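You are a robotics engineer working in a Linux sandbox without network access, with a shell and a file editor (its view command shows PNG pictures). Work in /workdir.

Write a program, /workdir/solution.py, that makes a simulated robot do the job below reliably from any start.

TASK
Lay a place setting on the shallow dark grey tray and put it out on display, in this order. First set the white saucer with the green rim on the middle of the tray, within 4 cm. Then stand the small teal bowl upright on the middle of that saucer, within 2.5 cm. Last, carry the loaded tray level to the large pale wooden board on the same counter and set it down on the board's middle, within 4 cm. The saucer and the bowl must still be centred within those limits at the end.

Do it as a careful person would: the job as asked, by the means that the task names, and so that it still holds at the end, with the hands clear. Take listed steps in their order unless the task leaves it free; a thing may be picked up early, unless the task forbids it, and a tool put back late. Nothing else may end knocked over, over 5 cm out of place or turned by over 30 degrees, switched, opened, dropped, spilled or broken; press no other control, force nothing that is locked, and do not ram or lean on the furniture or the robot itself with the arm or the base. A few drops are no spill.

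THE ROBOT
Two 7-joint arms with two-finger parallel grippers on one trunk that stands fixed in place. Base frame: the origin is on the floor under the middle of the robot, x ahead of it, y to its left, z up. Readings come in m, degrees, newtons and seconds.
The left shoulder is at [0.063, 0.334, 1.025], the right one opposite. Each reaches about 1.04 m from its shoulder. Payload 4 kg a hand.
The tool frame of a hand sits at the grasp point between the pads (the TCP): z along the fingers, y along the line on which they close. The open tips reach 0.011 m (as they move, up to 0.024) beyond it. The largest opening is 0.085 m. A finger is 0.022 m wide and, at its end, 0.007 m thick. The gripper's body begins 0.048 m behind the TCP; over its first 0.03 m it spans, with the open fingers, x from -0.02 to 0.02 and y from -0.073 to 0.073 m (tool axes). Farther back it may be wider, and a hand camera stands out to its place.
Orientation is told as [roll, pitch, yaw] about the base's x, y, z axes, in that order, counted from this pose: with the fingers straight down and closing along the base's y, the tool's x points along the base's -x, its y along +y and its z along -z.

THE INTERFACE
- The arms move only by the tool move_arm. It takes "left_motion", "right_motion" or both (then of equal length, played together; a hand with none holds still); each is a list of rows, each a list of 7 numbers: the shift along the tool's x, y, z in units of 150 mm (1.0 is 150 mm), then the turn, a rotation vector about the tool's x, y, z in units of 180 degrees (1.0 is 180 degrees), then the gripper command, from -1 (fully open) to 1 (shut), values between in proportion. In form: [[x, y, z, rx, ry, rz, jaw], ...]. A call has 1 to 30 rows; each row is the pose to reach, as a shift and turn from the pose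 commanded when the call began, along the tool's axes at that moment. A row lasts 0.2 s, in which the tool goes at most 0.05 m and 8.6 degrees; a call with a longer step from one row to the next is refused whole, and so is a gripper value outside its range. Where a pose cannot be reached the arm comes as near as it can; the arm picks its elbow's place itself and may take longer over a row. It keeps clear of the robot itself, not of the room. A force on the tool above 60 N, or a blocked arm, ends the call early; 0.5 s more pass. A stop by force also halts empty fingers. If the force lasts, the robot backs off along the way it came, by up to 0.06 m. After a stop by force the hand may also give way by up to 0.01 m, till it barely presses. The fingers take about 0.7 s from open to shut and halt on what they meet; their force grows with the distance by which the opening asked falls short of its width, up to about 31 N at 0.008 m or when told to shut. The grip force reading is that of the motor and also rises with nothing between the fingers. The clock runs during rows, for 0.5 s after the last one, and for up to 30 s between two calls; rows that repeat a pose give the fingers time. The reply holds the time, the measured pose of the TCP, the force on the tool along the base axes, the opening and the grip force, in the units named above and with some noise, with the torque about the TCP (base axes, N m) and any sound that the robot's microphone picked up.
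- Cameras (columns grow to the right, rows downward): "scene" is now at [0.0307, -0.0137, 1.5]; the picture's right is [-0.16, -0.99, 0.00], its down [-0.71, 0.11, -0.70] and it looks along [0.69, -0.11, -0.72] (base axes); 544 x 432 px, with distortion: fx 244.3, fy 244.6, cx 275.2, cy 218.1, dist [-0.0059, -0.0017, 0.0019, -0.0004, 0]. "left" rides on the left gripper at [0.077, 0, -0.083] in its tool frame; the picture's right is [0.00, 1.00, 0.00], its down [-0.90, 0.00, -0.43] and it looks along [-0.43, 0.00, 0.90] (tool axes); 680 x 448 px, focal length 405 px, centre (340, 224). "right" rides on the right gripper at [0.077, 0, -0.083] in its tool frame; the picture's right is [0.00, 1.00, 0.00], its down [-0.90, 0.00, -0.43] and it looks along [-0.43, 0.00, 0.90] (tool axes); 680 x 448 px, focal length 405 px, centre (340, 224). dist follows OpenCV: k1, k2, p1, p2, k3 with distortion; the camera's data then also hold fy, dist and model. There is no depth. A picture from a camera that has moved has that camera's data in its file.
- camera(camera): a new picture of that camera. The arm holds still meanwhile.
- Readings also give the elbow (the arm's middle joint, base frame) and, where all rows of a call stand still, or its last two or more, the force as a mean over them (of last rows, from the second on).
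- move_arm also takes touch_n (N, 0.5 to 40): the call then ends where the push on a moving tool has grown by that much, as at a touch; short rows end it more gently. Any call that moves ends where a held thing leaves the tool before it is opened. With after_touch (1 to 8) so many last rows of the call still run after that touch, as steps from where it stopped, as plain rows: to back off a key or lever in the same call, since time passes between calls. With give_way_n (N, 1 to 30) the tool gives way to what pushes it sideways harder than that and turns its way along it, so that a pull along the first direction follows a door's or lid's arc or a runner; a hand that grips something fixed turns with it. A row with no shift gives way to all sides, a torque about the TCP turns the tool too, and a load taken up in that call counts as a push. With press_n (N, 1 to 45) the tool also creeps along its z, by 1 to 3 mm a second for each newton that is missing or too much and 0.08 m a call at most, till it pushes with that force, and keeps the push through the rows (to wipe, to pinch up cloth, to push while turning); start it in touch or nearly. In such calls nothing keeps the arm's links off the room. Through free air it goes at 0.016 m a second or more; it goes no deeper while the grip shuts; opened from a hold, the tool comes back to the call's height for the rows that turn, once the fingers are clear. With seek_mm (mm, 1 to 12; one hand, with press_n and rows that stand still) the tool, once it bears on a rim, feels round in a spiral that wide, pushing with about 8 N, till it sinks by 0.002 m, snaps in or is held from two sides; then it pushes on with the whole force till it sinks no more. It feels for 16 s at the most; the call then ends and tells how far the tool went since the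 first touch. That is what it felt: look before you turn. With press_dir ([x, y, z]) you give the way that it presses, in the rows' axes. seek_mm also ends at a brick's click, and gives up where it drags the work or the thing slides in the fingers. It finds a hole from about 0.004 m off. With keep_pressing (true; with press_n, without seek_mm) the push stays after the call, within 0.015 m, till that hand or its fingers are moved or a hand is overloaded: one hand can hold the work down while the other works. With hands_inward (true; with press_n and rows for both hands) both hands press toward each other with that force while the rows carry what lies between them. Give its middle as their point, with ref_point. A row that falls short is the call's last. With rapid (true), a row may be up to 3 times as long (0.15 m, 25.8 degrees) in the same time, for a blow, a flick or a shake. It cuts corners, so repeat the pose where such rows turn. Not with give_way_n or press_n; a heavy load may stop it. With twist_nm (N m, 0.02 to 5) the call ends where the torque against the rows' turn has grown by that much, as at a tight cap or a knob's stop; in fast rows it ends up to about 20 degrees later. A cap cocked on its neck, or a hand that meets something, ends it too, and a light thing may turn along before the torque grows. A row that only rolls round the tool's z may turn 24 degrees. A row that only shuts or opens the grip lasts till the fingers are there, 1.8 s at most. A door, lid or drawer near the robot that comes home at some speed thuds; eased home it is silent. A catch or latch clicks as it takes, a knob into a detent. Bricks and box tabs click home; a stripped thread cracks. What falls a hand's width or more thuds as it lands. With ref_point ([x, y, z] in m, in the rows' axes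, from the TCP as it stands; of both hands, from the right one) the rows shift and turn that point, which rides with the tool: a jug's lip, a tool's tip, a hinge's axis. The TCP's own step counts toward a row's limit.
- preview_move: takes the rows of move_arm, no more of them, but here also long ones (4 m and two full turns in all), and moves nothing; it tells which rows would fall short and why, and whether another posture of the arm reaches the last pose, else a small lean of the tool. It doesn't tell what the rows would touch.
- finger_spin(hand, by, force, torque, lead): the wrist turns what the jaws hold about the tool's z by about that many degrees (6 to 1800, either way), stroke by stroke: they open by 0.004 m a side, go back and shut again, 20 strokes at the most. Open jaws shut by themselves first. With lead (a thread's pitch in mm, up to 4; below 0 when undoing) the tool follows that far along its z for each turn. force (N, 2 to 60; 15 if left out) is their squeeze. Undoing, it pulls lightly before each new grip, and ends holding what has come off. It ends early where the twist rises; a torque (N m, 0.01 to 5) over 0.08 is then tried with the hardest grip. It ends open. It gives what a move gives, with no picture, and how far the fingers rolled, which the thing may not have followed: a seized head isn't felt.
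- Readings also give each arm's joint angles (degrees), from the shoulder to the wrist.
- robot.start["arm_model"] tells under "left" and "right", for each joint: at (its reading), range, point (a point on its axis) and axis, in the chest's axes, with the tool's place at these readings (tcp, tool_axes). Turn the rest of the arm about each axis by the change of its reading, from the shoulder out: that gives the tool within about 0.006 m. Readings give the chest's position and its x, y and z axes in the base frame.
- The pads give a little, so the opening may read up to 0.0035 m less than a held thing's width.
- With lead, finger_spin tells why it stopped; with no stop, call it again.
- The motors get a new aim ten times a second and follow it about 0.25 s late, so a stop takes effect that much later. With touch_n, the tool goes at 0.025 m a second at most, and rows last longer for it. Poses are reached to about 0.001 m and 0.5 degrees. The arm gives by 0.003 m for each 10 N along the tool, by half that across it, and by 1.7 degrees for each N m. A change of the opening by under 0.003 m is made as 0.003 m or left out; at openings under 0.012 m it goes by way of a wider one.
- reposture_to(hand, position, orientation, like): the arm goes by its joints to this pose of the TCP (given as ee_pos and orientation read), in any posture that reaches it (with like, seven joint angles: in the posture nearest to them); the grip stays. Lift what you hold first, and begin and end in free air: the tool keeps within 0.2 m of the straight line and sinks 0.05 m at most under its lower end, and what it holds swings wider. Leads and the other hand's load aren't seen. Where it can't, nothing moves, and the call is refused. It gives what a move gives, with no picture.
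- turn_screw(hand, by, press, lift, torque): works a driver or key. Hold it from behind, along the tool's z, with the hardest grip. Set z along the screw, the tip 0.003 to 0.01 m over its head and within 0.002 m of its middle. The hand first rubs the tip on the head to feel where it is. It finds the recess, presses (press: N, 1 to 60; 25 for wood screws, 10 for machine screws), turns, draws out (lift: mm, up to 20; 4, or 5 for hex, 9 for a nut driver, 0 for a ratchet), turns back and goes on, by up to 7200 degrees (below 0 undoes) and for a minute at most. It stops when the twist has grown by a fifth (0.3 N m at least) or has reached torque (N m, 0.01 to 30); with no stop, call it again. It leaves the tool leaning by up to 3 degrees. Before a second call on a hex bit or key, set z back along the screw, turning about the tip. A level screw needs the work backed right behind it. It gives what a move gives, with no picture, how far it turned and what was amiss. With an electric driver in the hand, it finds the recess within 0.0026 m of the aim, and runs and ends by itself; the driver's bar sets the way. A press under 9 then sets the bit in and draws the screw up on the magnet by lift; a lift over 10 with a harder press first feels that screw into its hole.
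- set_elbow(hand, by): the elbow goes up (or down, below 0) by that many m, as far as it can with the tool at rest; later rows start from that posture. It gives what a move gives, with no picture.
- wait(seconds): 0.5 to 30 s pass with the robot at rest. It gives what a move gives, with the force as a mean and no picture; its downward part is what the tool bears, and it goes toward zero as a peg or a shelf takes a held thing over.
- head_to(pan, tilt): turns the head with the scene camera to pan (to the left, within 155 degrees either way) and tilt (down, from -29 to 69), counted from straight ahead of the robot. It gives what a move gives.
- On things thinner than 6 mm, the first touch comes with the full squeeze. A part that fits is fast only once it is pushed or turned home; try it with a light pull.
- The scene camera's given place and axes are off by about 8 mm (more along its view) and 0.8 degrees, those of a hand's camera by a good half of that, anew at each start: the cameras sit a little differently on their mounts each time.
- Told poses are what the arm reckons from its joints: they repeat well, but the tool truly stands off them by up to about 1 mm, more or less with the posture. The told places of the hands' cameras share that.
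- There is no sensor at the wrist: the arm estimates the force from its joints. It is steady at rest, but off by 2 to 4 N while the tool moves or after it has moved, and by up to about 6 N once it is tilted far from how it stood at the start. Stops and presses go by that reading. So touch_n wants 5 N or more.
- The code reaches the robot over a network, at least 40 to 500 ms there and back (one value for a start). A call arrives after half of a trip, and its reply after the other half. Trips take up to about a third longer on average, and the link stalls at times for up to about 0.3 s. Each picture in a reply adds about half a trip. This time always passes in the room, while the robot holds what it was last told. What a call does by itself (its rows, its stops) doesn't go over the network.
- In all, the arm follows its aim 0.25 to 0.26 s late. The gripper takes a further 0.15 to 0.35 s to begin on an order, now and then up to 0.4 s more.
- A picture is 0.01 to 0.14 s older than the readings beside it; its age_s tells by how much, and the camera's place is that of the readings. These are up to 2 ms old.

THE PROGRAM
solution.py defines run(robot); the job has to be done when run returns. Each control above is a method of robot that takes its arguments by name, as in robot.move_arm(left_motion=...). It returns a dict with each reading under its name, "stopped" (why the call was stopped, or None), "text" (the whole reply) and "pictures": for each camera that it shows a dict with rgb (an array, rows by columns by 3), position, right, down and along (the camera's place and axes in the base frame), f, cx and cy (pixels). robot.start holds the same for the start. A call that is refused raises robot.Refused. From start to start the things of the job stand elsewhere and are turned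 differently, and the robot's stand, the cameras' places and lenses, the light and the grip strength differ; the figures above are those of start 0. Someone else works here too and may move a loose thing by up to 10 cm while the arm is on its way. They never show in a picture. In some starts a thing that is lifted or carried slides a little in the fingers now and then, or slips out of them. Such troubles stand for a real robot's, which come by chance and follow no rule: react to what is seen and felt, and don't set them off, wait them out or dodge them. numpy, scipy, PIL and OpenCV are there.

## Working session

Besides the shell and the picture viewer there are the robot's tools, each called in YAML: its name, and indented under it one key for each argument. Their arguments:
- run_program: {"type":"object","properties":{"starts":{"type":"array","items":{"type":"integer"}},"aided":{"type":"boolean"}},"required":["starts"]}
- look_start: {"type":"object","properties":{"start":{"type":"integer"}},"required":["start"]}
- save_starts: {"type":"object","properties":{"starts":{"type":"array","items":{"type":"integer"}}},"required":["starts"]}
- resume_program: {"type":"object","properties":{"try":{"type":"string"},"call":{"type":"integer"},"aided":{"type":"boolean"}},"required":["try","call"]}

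Start 0 reads:
t: 0.0
left_ee_pos: [0.3391, 0.1646, 1.2161]
left_orientation: [0.1, 0.0, -0.1]
left_ft_force: [0.0, 0.0, 0.0]
left_ft_torque: [0.0, 0.0, 0.0]
left_finger_gap: 0.0852
left_grasp_force: 0.0
left_joint angles: [34.0, 2.7, 3.8, 72.4, -0.1, 104.9, 149.8]
left_elbow: [0.08, 0.3229, 1.4448]
right_ee_pos: [0.3521, -0.1316, 1.2222]
right_orientation: [0.1, -0.1, 0.0]
right_ft_force: [0.0, 0.0, 0.0]
right_ft_torque: [0.0, 0.0, 0.0]
right_finger_gap: 0.0852
right_grasp_force: 0.0
right_joint angles: [30.6, 7.1, -4.0, 66.4, 0.5, 106.4, 145.5]
right_elbow: [0.1071, -0.3078, 1.4419]
chest position: [-0.0, 0.0001, 1.0247]
chest axes: [[1.0, -0.0002, 0.0], [0.0002, 1.0, 0.0], [0.0, 0.0, 1.0]]
head pan, tilt: [-9.0, 45.9]
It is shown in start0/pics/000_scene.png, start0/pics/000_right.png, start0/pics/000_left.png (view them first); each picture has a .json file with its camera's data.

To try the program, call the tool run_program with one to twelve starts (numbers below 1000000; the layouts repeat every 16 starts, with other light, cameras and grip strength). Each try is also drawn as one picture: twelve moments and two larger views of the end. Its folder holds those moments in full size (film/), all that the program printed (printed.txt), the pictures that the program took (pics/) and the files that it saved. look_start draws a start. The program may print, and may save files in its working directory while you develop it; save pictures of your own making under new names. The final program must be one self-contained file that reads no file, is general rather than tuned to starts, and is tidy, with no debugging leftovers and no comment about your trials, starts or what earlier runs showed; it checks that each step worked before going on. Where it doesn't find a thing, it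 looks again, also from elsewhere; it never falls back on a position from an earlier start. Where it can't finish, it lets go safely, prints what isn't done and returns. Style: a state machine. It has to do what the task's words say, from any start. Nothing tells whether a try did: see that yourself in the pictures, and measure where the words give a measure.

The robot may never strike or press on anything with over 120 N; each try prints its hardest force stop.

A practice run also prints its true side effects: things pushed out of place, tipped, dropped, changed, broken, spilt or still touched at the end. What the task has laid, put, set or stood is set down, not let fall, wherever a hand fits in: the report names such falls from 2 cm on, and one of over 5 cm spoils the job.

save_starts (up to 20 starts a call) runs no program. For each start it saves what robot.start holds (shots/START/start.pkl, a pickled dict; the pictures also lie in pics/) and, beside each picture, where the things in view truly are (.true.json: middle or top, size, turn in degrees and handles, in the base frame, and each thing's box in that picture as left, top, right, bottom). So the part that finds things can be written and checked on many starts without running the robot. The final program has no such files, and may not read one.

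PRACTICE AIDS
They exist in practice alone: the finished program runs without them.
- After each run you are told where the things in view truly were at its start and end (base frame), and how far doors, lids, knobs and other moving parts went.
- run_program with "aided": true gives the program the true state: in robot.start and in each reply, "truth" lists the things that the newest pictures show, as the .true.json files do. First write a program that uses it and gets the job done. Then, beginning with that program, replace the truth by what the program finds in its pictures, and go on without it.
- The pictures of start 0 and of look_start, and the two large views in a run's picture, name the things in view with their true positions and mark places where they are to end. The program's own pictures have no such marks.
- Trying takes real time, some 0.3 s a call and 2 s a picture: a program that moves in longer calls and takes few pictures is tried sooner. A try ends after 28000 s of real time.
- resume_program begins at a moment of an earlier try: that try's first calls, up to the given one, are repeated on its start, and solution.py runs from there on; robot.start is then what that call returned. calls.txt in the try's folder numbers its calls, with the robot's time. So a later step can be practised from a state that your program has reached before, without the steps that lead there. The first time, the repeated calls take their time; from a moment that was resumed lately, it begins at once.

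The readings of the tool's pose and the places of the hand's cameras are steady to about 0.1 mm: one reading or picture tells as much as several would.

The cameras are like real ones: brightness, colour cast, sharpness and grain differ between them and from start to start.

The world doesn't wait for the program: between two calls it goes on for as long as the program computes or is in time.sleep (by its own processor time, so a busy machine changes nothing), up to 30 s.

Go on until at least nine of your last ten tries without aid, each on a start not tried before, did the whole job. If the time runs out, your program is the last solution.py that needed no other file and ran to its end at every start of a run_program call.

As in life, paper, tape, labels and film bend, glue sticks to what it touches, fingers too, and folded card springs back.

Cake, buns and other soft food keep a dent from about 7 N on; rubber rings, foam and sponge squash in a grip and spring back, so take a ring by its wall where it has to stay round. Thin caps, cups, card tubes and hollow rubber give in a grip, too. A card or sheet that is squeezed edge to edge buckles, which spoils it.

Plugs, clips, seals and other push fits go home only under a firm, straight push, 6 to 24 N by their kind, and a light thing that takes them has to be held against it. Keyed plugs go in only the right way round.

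```bash
cd /workdir; ls -laR . | head -50; cat start0/pics/*.json; nproc; python3 -c "import cv2, scipy, numpy; print(cv2.__version__, scipy.__version__, numpy.__version__)"
```

```text
.:
total 16
drwxr-xr-x  4 agent agent 4096 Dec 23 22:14 .
drwxr-xr-x 22 root  root  4096 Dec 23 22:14 ..
drwxr-xr-x  2 agent agent 4096 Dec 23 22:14 pics
drwxr-xr-x  3 agent agent 4096 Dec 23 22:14 start0

./pics:
total 8
drwxr-xr-x 2 agent agent 4096 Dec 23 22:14 .
drwxr-xr-x 4 agent agent 4096 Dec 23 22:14 ..

./start0:
total 12
drwxr-xr-x 3 agent agent 4096 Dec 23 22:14 .
drwxr-xr-x 4 agent agent 4096 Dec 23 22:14 ..
drwxr-xr-x 2 agent agent 4096 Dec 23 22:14 pics

./start0/pics:
total 1200
drwxr-xr-x 2 agent agent   4096 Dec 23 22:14 .
drwxr-xr-x 3 agent agent   4096 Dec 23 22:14 ..
-rw-r--r-- 1 agent agent    193 Jan  1  1970 000_left.json
-rw-r--r-- 1 agent agent 428573 Jan  1  1970 000_left.png
-rw-r--r-- 1 agent agent    195 Jan  1  1970 000_right.json
-rw-r--r-- 1 agent agent 423244 Jan  1  1970 000_right.png
-rw-r--r-- 1 agent agent    275 Jan  1  1970 000_scene.json
-rw-r--r-- 1 agent agent 350137 Jan  1  1970 000_scene.png
{"position": [0.2619, 0.165, 1.2982], "right": [0.0011, 1.0, 0.0023], "down": [0.9025, -0.002, 0.4307], "along": [0.4307, 0.0017, -0.9025], "f": 404.6, "cx": 340.0, "cy": 224.0, "age_s": 0.031}{"position": [0.2743, -0.1323, 1.3058], "right": [0.0003, 1.0, 0.0017], "down": [0.9025, -0.001, 0.4307], "along": [0.4307, 0.0014, -0.9025], "f": 404.6, "cx": 340.0, "cy": 224.0, "age_s": 0.031}{"position": [0.0307, -0.0137, 1.5], "right": [-0.1561, -0.9877, 0.0], "down": [-0.7097, 0.1122, -0.6955], "along": [0.687, -0.1086, -0.7185], "f": 244.3, "cx": 275.2, "cy": 218.1, "fy": 244.6, "dist": [-0.0059, -0.0017, 0.0019, -0.0004, 0], "model": "radial", "age_s": 0.04}2
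4.12.0 1.16.1 2.3.5
```

View /workdir/start0/pics/000_scene.png

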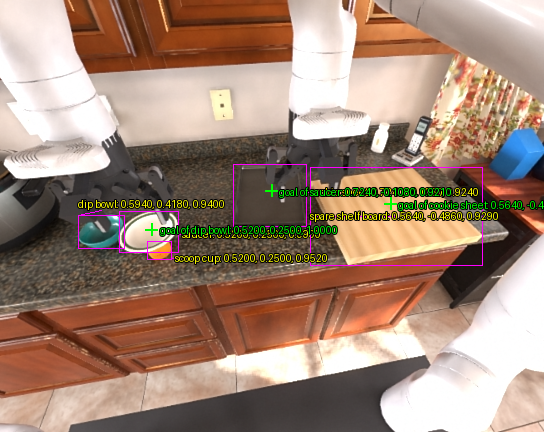

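View /workdir/start0/pics/000_right.png

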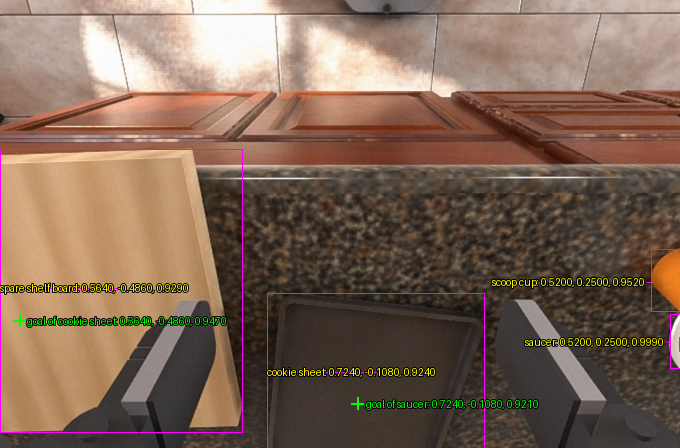

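View /workdir/start0/pics/000_left.png

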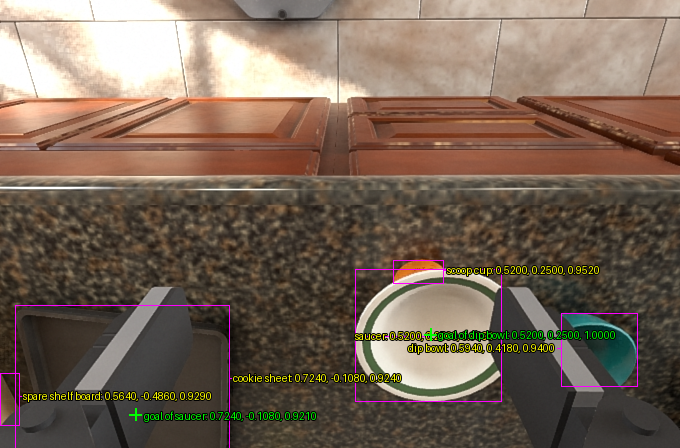

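save_starts:
  starts: [0,1,2,3,4,5,6,7,8,9,10,11,12,13,14,15]

```text
shots/0: start.pkl, pics/000_scene.true.json, pics/000_right.true.json, pics/000_left.true.json
shots/1: start.pkl, pics/000_scene.true.json, pics/000_right.true.json, pics/000_left.true.json
shots/2: start.pkl, pics/000_scene.true.json, pics/000_right.true.json, pics/000_left.true.json
shots/3: start.pkl, pics/000_scene.true.json, pics/000_right.true.json, pics/000_left.true.json
shots/4: start.pkl, pics/000_scene.true.json, pics/000_right.true.json, pics/000_left.true.json
shots/5: start.pkl, pics/000_scene.true.json, pics/000_right.true.json, pics/000_left.true.json
shots/6: start.pkl, pics/000_scene.true.json, pics/000_right.true.json, pics/000_left.true.json
shots/7: start.pkl, pics/000_scene.true.json, pics/000_right.true.json, pics/000_left.true.json
shots/8: start.pkl, pics/000_scene.true.json, pics/000_right.true.json, pics/000_left.true.json
shots/9: start.pkl, pics/000_scene.true.json, pics/000_right.true.json, pics/000_left.true.json
shots/10: start.pkl, pics/000_scene.true.json, pics/000_right.true.json, pics/000_left.true.json
shots/11: start.pkl, pics/000_scene.true.json, pics/000_right.true.json, pics/000_left.true.json
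shots/12: start.pkl, pics/000_scene.true.json, pics/000_right.true.json, pics/000_left.true.json
shots/13: start.pkl, pics/000_scene.true.json, pics/000_right.true.json, pics/000_left.true.json
shots/14: start.pkl, pics/000_scene.true.json, pics/000_right.true.json, pics/000_left.true.json
shots/15: start.pkl, pics/000_scene.true.json, pics/000_right.true.json, pics/000_left.true.json
```

```bash
cd /workdir; ls -R shots/0; cat shots/0/pics/000_scene.true.json; echo; python3 -c "
import pickle
s=pickle.load(open('shots/0/start.pkl','rb'))
for k,v in s.items():
    if k=='pictures':
        for c,p in v.items(): print(c,{a:(b if a!='rgb' else b.shape) for a,b in p.items()})
    else: print(k,repr(v))
"
```

```text
shots/0:
pics
start.pkl

shots/0/pics:
000_left.json
000_left.png
000_left.true.json
000_right.json
000_right.png
000_right.true.json
000_scene.json
000_scene.png
000_scene.true.json
{"time_s": 0.0, "things": [{"name": "saucer", "centre": [0.52, 0.25, 0.999], "size": [0.153, 0.153, 0.02], "yaw": -90.0, "tilt": 0, "foot_top_z": [0.989, 1.01], "box": [119, 211, 178, 252]}, {"name": "cookie sheet", "centre": [0.724, -0.108, 0.924], "size": [0.23, 0.33, 0.02], "yaw": -98.0, "tilt": 0, "foot_top_z": [0.914, 0.934], "box": [233, 164, 306, 226]}, {"name": "dip bowl", "centre": [0.594, 0.418, 0.94], "size": [0.12, 0.114, 0.051], "yaw": 37.0, "tilt": 0, "foot_top_z": [0.914, 0.965], "box": [78, 215, 124, 248]}, {"name": "spare shelf board", "centre": [0.564, -0.486, 0.929], "size": [0.36, 0.42, 0.03], "yaw": 2.0, "tilt": 0, "foot_top_z": [0.914, 0.944], "box": [310, 167, 482, 265]}, {"name": "scoop cup", "centre": [0.52, 0.25, 0.952], "size": [0.072, 0.068, 0.075], "yaw": -90.0, "tilt": 0, "foot_top_z": [0.914, 0.989], "box": [147, 241, 171, 259]}]}
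stopped None
text 't: 0.0\nleft_ee_pos: [0.3391, 0.1646, 1.2161]\nleft_orientation: [0.1, 0.0, -0.1]\nleft_ft_force: [0.0, 0.0, 0.0]\nleft_ft_torque: [0.0, 0.0, 0.0]\nleft_finger_gap: 0.0852\nleft_grasp_force: 0.0\nleft_joint angles: [34.0, 2.7, 3.8, 72.4, -0.1, 104.9, 149.8]\nleft_elbow: [0.08, 0.3229, 1.4448]\nright_ee_pos: [0.3521, -0.1316, 1.2222]\nright_orientation: [0.1, -0.1, 0.0]\nright_ft_force: [0.0, 0.0, 0.0]\nright_ft_torque: [0.0, 0.0, 0.0]\nright_finger_gap: 0.0852\nright_grasp_force: 0.0\nright_joint angles: [30.6, 7.1, -4.0, 66.4, 0.5, 106.4, 145.5]\nright_elbow: [0.1071, -0.3078, 1.4419]\nchest position: [-0.0, 0.0001, 1.0247]\nchest axes: [[1.0, -0.0002, 0.0], [0.0002, 1.0, 0.0], [0.0, 0.0, 1.0]]\nhead pan, tilt: [-9.0, 45.9]'
t 0.0
left_ee_pos [0.3391, 0.1646, 1.2161]
left_orientation [0.1, 0.0, -0.1]
left_ft_force [0.0, 0.0, 0.0]
left_ft_torque [0.0, 0.0, 0.0]
left_finger_gap 0.0852
left_grasp_force 0.0
left_joint angles [34.0, 2.7, 3.8, 72.4, -0.1, 104.9, 149.8]
left_elbow [0.08, 0.3229, 1.4448]
right_ee_pos [0.3521, -0.1316, 1.2222]
right_orientation [0.1, -0.1, 0.0]
right_ft_force [0.0, 0.0, 0.0]
right_ft_torque [0.0, 0.0, 0.0]
right_finger_gap 0.0852
right_grasp_force 0.0
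right_joint angles [30.6, 7.1, -4.0, 66.4, 0.5, 106.4, 145.5]
right_elbow [0.1071, -0.3078, 1.4419]
chest position [-0.0, 0.0001, 1.0247]
chest axes [[1.0, -0.0002, 0.0], [0.0002, 1.0, 0.0], [0.0, 0.0, 1.0]]
head pan, tilt [-9.0, 45.9]
scene {'position': array([ 0.0307, -0.0137,  1.5   ]), 'right': array([-0.1561, -0.9877,  0.    ]), 'down': array([-0.7097,  0.1122, -0.6955]), 'along': array([ 0.687 , -0.1086, -0.7185]), 'f': 244.3, 'cx': 275.2, 'cy': 218.1, 'fy': 244.6, 'dist': array([-0.0059, -0.0017,  0.0019, -0.0004,  0.    ]), 'model': 'radial', 'age_s': 0.04, 'rgb': (432, 544, 3)}
right {'position': array([ 0.2743, -0.1323,  1.3058]), 'right': array([3.0e-04, 1.0e+00, 1.7e-03]), 'down': array([ 0.9025, -0.001 ,  0.4307]), 'along': array([ 0.4307,  0.0014, -0.9025]), 'f': 404.6, 'cx': 340.0, 'cy': 224.0, 'age_s': 0.031, 'rgb': (448, 680, 3)}
left {'position': array([0.2619, 0.165 , 1.2982]), 'right': array([0.0011, 1.    , 0.0023]), 'down': array([ 0.9025, -0.002 ,  0.4307]), 'along': array([ 0.4307,  0.0017, -0.9025]), 'f': 404.6, 'cx': 340.0, 'cy': 224.0, 'age_s': 0.031, 'rgb': (448, 680, 3)}
arm_model {'left': {'at': [33.99, 2.71, 3.75, 72.43, -0.06, 104.89, 149.78], 'range': [[-175.0, 175.0], [-126.0, 126.0], [-175.0, 175.0], [2.0, 145.0], [-175.0, 175.0], [-117.0, 117.0], [-175.0, 175.0]], 'point': [[0.06, 0.33, -0.1284], [0.063, 0.3345, 0.0], [0.0748, 0.3342, 0.2101], [0.0798, 0.3231, 0.4203], [0.2506, 0.216, 0.4737], [0.3389, 0.1642, 0.5009], [0.3389, 0.1644, 0.3334]], 'axis': [[0.0, 0.0, -1.0], [0.559, 0.8292, 0.0], [0.0392, -0.0264, 0.9989], [0.5037, 0.8639, 0.0031], [0.8346, -0.4875, 0.2565], [0.5039, 0.8638, 0.0021], [0.0007, 0.002, -1.0]], 'slides': [False, False, False, False, False, False, False], 'tcp': [0.339, 0.1647, 0.1914], 'tool_axes': [[-1.0, 0.0007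, -0.0007], [0.0007, 1.0, 0.002], [0.0007, 0.002, -1.0]]}, 'right': {'at': [30.64, 7.14, -4.03, 66.35, 0.48, 106.44, 145.49], 'range': [[-175.0, 175.0], [-126.0, 126.0], [-175.0, 175.0], [2.0, 145.0], [-175.0, 175.0], [-117.0, 117.0], [-175.0, 175.0]], 'point': [[0.06, -0.33, -0.1284], [0.0627, -0.3346, 0.0], [0.0885, -0.3268, 0.2088], [0.1073, -0.3082, 0.4176], [0.2684, -0.1898, 0.4769], [0.352, -0.1322, 0.507], [0.352, -0.1318, 0.3396]], 'axis': [[0.0, 0.0, 1.0], [-0.5097, 0.8604, 0.0], [-0.1069, -0.0633, -0.9923], [-0.5684, 0.8227, 0.0087], [-0.7901, -0.5429, -0.2845], [-0.5665, 0.8241, 0.0007], [-0.0009, -0.0014, 1.0]], 'slides': [False, False, False, False, False, False, False], 'tcp': [0.3522, -0.1316, 0.1975], 'tool_axes': [[-1.0, 0.0001, -0.0009], [0.0001, 1.0, 0.0014], [0.0009, 0.0014, -1.0]]}}
```

```bash
cd /workdir; python3 -c "
import json,pickle
for s in range(16):
    d={}
    for c in ['scene','left','right']:
        for t in json.load(open(f'shots/{s}/pics/000_{c}.true.json'))['things']:
            d[t['name']]=t
    st=pickle.load(open(f'shots/{s}/start.pkl','rb'))
    print(s, st['head pan, tilt'], st['left_ee_pos'], st['right_ee_pos'], st['chest position'], st['pictures']['scene']['rgb'].shape, st['pictures']['scene']['f'],st['pictures']['left']['f'])
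    for n,t in d.items(): print('    ',n,t['centre'],t['size'],t['yaw'],t['tilt'],t['foot_top_z'], {k:v for k,v in t.items() if k not in ('name','centre','size','yaw','tilt','foot_top_z','box')})
"
python3 -c "
from PIL import Image
for k in range(4):
    W=Image.new('RGB',(1632,1296))
    for i in range(4):
        im=Image.open(f'/workdir/shots/{4*k+i}/pics/000_scene.png').convert('RGB')
        im=im.resize((816,648),Image.LANCZOS)
        W.paste(im,((i%2)*816,(i//2)*648))
    W.save(f'/workdir/pics/m{k}.png')
"
```

```text
0 [-9.0, 45.9] [0.3391, 0.1646, 1.2161] [0.3521, -0.1316, 1.2222] [-0.0, 0.0001, 1.0247] (432, 544, 3) 244.3 404.6
     saucer [0.52, 0.25, 0.999] [0.153, 0.153, 0.02] -90.0 0 [0.989, 1.01] {}
     cookie sheet [0.724, -0.108, 0.924] [0.23, 0.33, 0.02] -98.0 0 [0.914, 0.934] {}
     dip bowl [0.594, 0.418, 0.94] [0.12, 0.114, 0.051] 37.0 0 [0.914, 0.965] {}
     spare shelf board [0.564, -0.486, 0.929] [0.36, 0.42, 0.03] 2.0 0 [0.914, 0.944] {}
     scoop cup [0.52, 0.25, 0.952] [0.072, 0.068, 0.075] -90.0 0 [0.914, 0.989] {}
1 [-7.4, 44.2] [0.3941, 0.2381, 1.1857] [0.4569, -0.0498, 1.1483] [0.0001, -0.0, 1.0247] (432, 544, 3) 266.1 404.6
     saucer [0.52, 0.3, 0.999] [0.153, 0.153, 0.02] -90.0 0 [0.989, 1.01] {}
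     cookie sheet [0.61, 0.037, 0.924] [0.23, 0.33, 0.02] 176.0 0 [0.914, 0.934] {}
     dip bowl [0.768, 0.456, 0.94] [0.12, 0.114, 0.051] 41.0 0 [0.914, 0.965] {}
     spare shelf board [0.57, -0.36, 0.929] [0.36, 0.42, 0.03] 96.0 0 [0.914, 0.944] {}
     scoop cup [0.52, 0.3, 0.952] [0.072, 0.068, 0.075] -90.0 0 [0.914, 0.989] {}
2 [-8.3, 52.0] [0.3623, 0.2825, 1.2039] [0.3688, -0.0747, 1.1482] [0.0001, 0.0, 1.0248] (432, 544, 3) 218.5 404.6
     saucer [0.47, 0.3, 0.999] [0.153, 0.153, 0.02] -90.0 0 [0.989, 1.01] {}
     cookie sheet [0.613, 0.023, 0.924] [0.23, 0.33, 0.02] -87.0 0 [0.914, 0.934] {}
     dip bowl [0.582, 0.243, 0.94] [0.12, 0.114, 0.051] 82.0 0 [0.914, 0.965] {}
     spare shelf board [0.555, -0.346, 0.929] [0.36, 0.42, 0.03] 105.0 0 [0.914, 0.944] {}
     scoop cup [0.47, 0.3, 0.952] [0.072, 0.068, 0.075] -90.0 0 [0.914, 0.989] {}
3 [-4.9, 46.9] [0.3389, 0.3102, 1.2048] [0.3724, -0.054, 1.1482] [0.0, -0.0, 1.0247] (432, 544, 3) 261.4 404.6
     saucer [0.47, 0.3, 0.999] [0.153, 0.153, 0.02] -90.0 0 [0.989, 1.01] {}
     cookie sheet [0.604, 0.036, 0.924] [0.23, 0.33, 0.02] -70.0 0 [0.914, 0.934] {}
     dip bowl [0.736, 0.426, 0.94] [0.12, 0.114, 0.051] 32.0 0 [0.914, 0.965] {}
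     spare shelf board [0.575, -0.343, 0.929] [0.36, 0.42, 0.03] -93.0 0 [0.914, 0.944] {}
     scoop cup [0.47, 0.3, 0.952] [0.072, 0.068, 0.075] -90.0 0 [0.914, 0.989] {}
4 [-6.6, 50.0] [0.3686, 0.2748, 1.2125] [0.4555, -0.063, 1.1487] [0.0002, -0.0001, 1.0247] (432, 544, 3) 220.5 404.6
     saucer [0.42, 0.3, 0.999] [0.153, 0.153, 0.02] -90.0 0 [0.989, 1.01] {}
     cookie sheet [0.559, -0.033, 0.924] [0.23, 0.33, 0.02] 83.0 0 [0.914, 0.934] {}
     dip bowl [0.682, 0.451, 0.94] [0.12, 0.114, 0.051] -177.0 0 [0.914, 0.965] {}
     spare shelf board [0.573, -0.407, 0.929] [0.36, 0.42, 0.03] 86.0 0 [0.914, 0.944] {}
     scoop cup [0.42, 0.3, 0.952] [0.072, 0.068, 0.075] -90.0 0 [0.914, 0.989] {}Traceback (most recent call last):
  File "<string>", line 10, in <module>
    for n,t in d.items(): print('    ',n,t['centre'],t['size'],t['yaw'],t['tilt'],t['foot_top_z'], {k:v for k,v in t.items() if k not in ('name','centre','size','yaw','tilt','foot_top_z','box')})
                                                     ~^^^^^^^^
KeyError: 'size'
```

View /workdir/pics/m0.png

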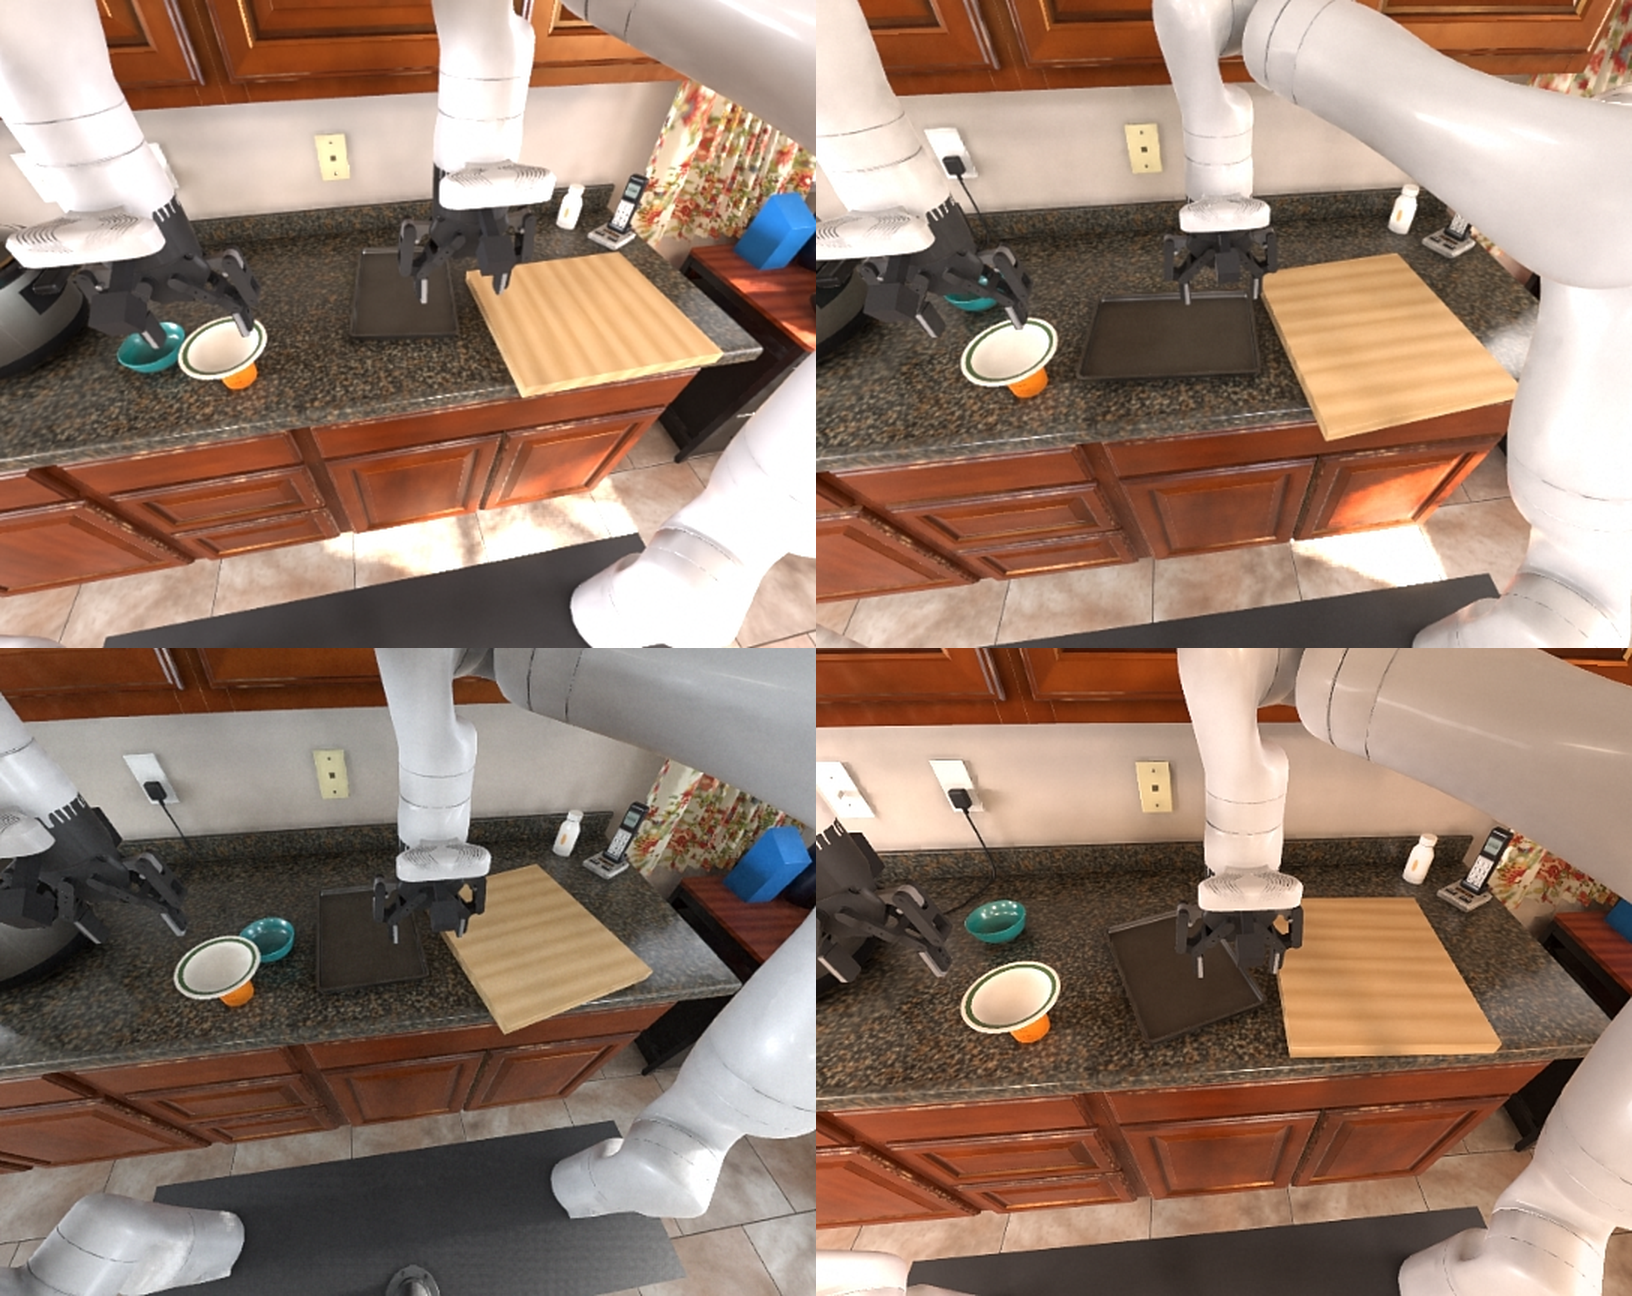

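```bash
cd /workdir; python3 -c "
import json,pickle
for s in range(4,16):
    d={}
    for c in ['scene','left','right']:
        for t in json.load(open(f'shots/{s}/pics/000_{c}.true.json'))['things']:
            d[t['name']]=t
    st=pickle.load(open(f'shots/{s}/start.pkl','rb'))
    print(s, st['head pan, tilt'], st['left_ee_pos'], st['right_ee_pos'], st['pictures']['scene']['f'])
    for n,t in d.items(): print('    ',n,*[v for k,v in t.items() if k not in ('name','box','tilt')])
"
```

```text
4 [-6.6, 50.0] [0.3686, 0.2748, 1.2125] [0.4555, -0.063, 1.1487] 220.5
     saucer [0.42, 0.3, 0.999] [0.153, 0.153, 0.02] -90.0 [0.989, 1.01]
     cookie sheet [0.559, -0.033, 0.924] [0.23, 0.33, 0.02] 83.0 [0.914, 0.934]
     dip bowl [0.682, 0.451, 0.94] [0.12, 0.114, 0.051] -177.0 [0.914, 0.965]
     spare shelf board [0.573, -0.407, 0.929] [0.36, 0.42, 0.03] 86.0 [0.914, 0.944]
     scoop cup [0.42, 0.3, 0.952] [0.072, 0.068, 0.075] -90.0 [0.914, 0.989]
     end cabinet drawer [0.516, -0.256, 0.757] [[0.328, -0.256, 0.837]] slides [-1.0, 0.0, 0.0] 0.0 [0.0, 0.41]
5 [-11.0, 52.5] [0.3101, 0.2134, 1.2373] [0.3713, -0.0608, 1.1482] 220.0
     saucer [0.42, 0.35, 0.999] [0.153, 0.153, 0.02] -90.0 [0.989, 1.01]
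     cookie sheet [0.682, 0.038, 0.924] [0.23, 0.33, 0.02] 11.0 [0.914, 0.934]
     dip bowl [0.639, 0.375, 0.94] [0.12, 0.114, 0.051] 100.0 [0.914, 0.965]
     spare shelf board [0.455, -0.416, 0.929] [0.36, 0.42, 0.03] -172.0 [0.914, 0.944]
     scoop cup [0.42, 0.35, 0.952] [0.072, 0.068, 0.075] -90.0 [0.914, 0.989]
     end cabinet drawer [0.516, -0.206, 0.757] [[0.328, -0.206, 0.837]] slides [-1.0, 0.0, 0.0] 0.0 [0.0, 0.41]
6 [-1.8, 56.7] [0.3365, 0.3127, 1.1828] [0.4584, -0.0366, 1.1485] 228.6
     saucer [0.47, 0.35, 0.999] [0.153, 0.153, 0.02] -90.0 [0.989, 1.01]
     cookie sheet [0.49, 0.087, 0.924] [0.23, 0.33, 0.02] 90.0 [0.914, 0.934]
     dip bowl [0.735, 0.449, 0.94] [0.12, 0.114, 0.051] -7.0 [0.914, 0.965]
     spare shelf board [0.597, -0.292, 0.929] [0.36, 0.42, 0.03] -102.0 [0.914, 0.944]
     scoop cup [0.47, 0.35, 0.952] [0.072, 0.068, 0.075] -90.0 [0.914, 0.989]
     end cabinet drawer [0.566, -0.206, 0.757] [[0.378, -0.206, 0.837]] slides [-1.0, 0.0, 0.0] 0.0 [0.0, 0.41]
7 [-4.8, 55.2] [0.3591, 0.2875, 1.18] [0.3753, -0.0279, 1.2265] 239.5
     saucer [0.42, 0.3, 0.999] [0.153, 0.153, 0.02] -90.0 [0.989, 1.01]
     cookie sheet [0.517, 0.038, 0.924] [0.23, 0.33, 0.02] -76.0 [0.914, 0.934]
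     dip bowl [0.592, 0.302, 0.94] [0.12, 0.114, 0.051] -17.0 [0.914, 0.965]
     spare shelf board [0.561, -0.334, 0.929] [0.36, 0.42, 0.03] -84.0 [0.914, 0.944]
     scoop cup [0.42, 0.3, 0.952] [0.072, 0.068, 0.075] -90.0 [0.914, 0.989]
8 [-4.3, 53.4] [0.385, 0.2519, 1.1875] [0.3693, -0.0713, 1.1952] 258.9
     saucer [0.47, 0.3, 0.999] [0.153, 0.153, 0.02] -90.0 [0.989, 1.01]
     cookie sheet [0.489, 0.039, 0.924] [0.23, 0.33, 0.02] 98.0 [0.914, 0.934]
     dip bowl [0.706, 0.327, 0.94] [0.12, 0.114, 0.051] -117.0 [0.914, 0.965]
     spare shelf board [0.58, -0.35, 0.929] [0.36, 0.42, 0.03] -90.0 [0.914, 0.944]
     scoop cup [0.47, 0.3, 0.952] [0.072, 0.068, 0.075] -90.0 [0.914, 0.989]
9 [-6.5, 39.6] [0.3808, 0.2573, 1.1908] [0.3715, -0.0578, 1.1482] 225.5
     saucer [0.52, 0.3, 0.999] [0.153, 0.153, 0.02] -90.0 [0.989, 1.01]
     cookie sheet [0.661, 0.064, 0.924] [0.23, 0.33, 0.02] -104.0 [0.914, 0.934]
     dip bowl [0.654, 0.338, 0.94] [0.12, 0.114, 0.051] -132.0 [0.914, 0.965]
     spare shelf board [0.653, -0.372, 0.929] [0.36, 0.42, 0.03] -88.0 [0.914, 0.944]
     scoop cup [0.52, 0.3, 0.952] [0.072, 0.068, 0.075] -90.0 [0.914, 0.989]
10 [-6.0, 48.4] [0.3865, 0.2487, 1.1881] [0.3573, -0.1184, 1.148] 227.0
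     saucer [0.52, 0.25, 0.999] [0.153, 0.153, 0.02] -90.0 [0.989, 1.01]
     cookie sheet [0.582, -0.032, 0.924] [0.23, 0.33, 0.02] 96.0 [0.914, 0.934]
     dip bowl [0.736, 0.468, 0.94] [0.12, 0.114, 0.051] -149.0 [0.914, 0.965]
     spare shelf board [0.672, -0.42, 0.929] [0.36, 0.42, 0.03] -1.0 [0.914, 0.944]
     scoop cup [0.52, 0.25, 0.952] [0.072, 0.068, 0.075] -90.0 [0.914, 0.989]
11 [-9.2, 50.2] [0.359, 0.2876, 1.2186] [0.3647, -0.0904, 1.1483] 258.1
     saucer [0.47, 0.25, 0.999] [0.153, 0.153, 0.02] -90.0 [0.989, 1.01]
     cookie sheet [0.667, 0.059, 0.924] [0.23, 0.33, 0.02] -179.0 [0.914, 0.934]
     dip bowl [0.665, 0.363, 0.94] [0.12, 0.114, 0.051] 109.0 [0.914, 0.965]
     spare shelf board [0.58, -0.4, 0.929] [0.36, 0.42, 0.03] -90.0 [0.914, 0.944]
     scoop cup [0.47, 0.25, 0.952] [0.072, 0.068, 0.075] -90.0 [0.914, 0.989]
12 [-7.9, 52.4] [0.3363, 0.1682, 1.2283] [0.3577, -0.1174, 1.1691] 285.1
     saucer [0.52, 0.25, 0.999] [0.153, 0.153, 0.02] -90.0 [0.989, 1.01]
     cookie sheet [0.559, -0.068, 0.924] [0.23, 0.33, 0.02] 95.0 [0.914, 0.934]
     dip bowl [0.608, 0.429, 0.94] [0.12, 0.114, 0.051] 38.0 [0.914, 0.965]
     spare shelf board [0.594, -0.424, 0.929] [0.36, 0.42, 0.03] 96.0 [0.914, 0.944]
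     scoop cup [0.52, 0.25, 0.952] [0.072, 0.068, 0.075] -90.0 [0.914, 0.989]
13 [-14.4, 44.6] [0.3865, 0.2493, 1.1482] [0.3628, -0.1032, 1.1488] 219.4
     saucer [0.52, 0.25, 0.999] [0.153, 0.153, 0.02] -90.0 [0.989, 1.01]
     cookie sheet [0.54, 0.009, 0.924] [0.23, 0.33, 0.02] -80.0 [0.914, 0.934]
     dip bowl [0.674, 0.281, 0.94] [0.12, 0.114, 0.051] 56.0 [0.914, 0.965]
     spare shelf board [0.569, -0.424, 0.929] [0.36, 0.42, 0.03] -175.0 [0.914, 0.944]
     scoop cup [0.52, 0.25, 0.952] [0.072, 0.068, 0.075] -90.0 [0.914, 0.989]
14 [-5.9, 53.0] [0.3042, 0.2217, 1.2518] [0.3707, -0.0641, 1.1771] 241.3
     saucer [0.52, 0.3, 0.999] [0.153, 0.153, 0.02] -90.0 [0.989, 1.01]
     cookie sheet [0.566, 0.05, 0.924] [0.23, 0.33, 0.02] -25.0 [0.914, 0.934]
     dip bowl [0.773, 0.41, 0.94] [0.12, 0.114, 0.051] 175.0 [0.914, 0.965]
     spare shelf board [0.63, -0.35, 0.929] [0.36, 0.42, 0.03] -90.0 [0.914, 0.944]
     scoop cup [0.52, 0.3, 0.952] [0.072, 0.068, 0.075] -90.0 [0.914, 0.989]
15 [-4.8, 44.4] [0.3984, 0.3698, 1.1485] [0.4594, 0.0135, 1.1485] 280.3
     saucer [0.47, 0.35, 0.999] [0.153, 0.153, 0.02] -90.0 [0.989, 1.01]
     cookie sheet [0.728, 0.196, 0.924] [0.23, 0.33, 0.02] 180.0 [0.914, 0.934]
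     dip bowl [0.746, 0.454, 0.94] [0.12, 0.114, 0.051] 11.0 [0.914, 0.965]
     spare shelf board [0.505, -0.303, 0.929] [0.36, 0.42, 0.03] 175.0 [0.914, 0.944]
     scoop cup [0.47, 0.35, 0.952] [0.072, 0.068, 0.075] -90.0 [0.914, 0.989]
     cutlery stack top drawer [0.572, 0.484, 0.759] [[0.378, 0.484, 0.837]] slides [-1.0, 0.0, 0.0] 0.0 [0.0, 0.41]
```

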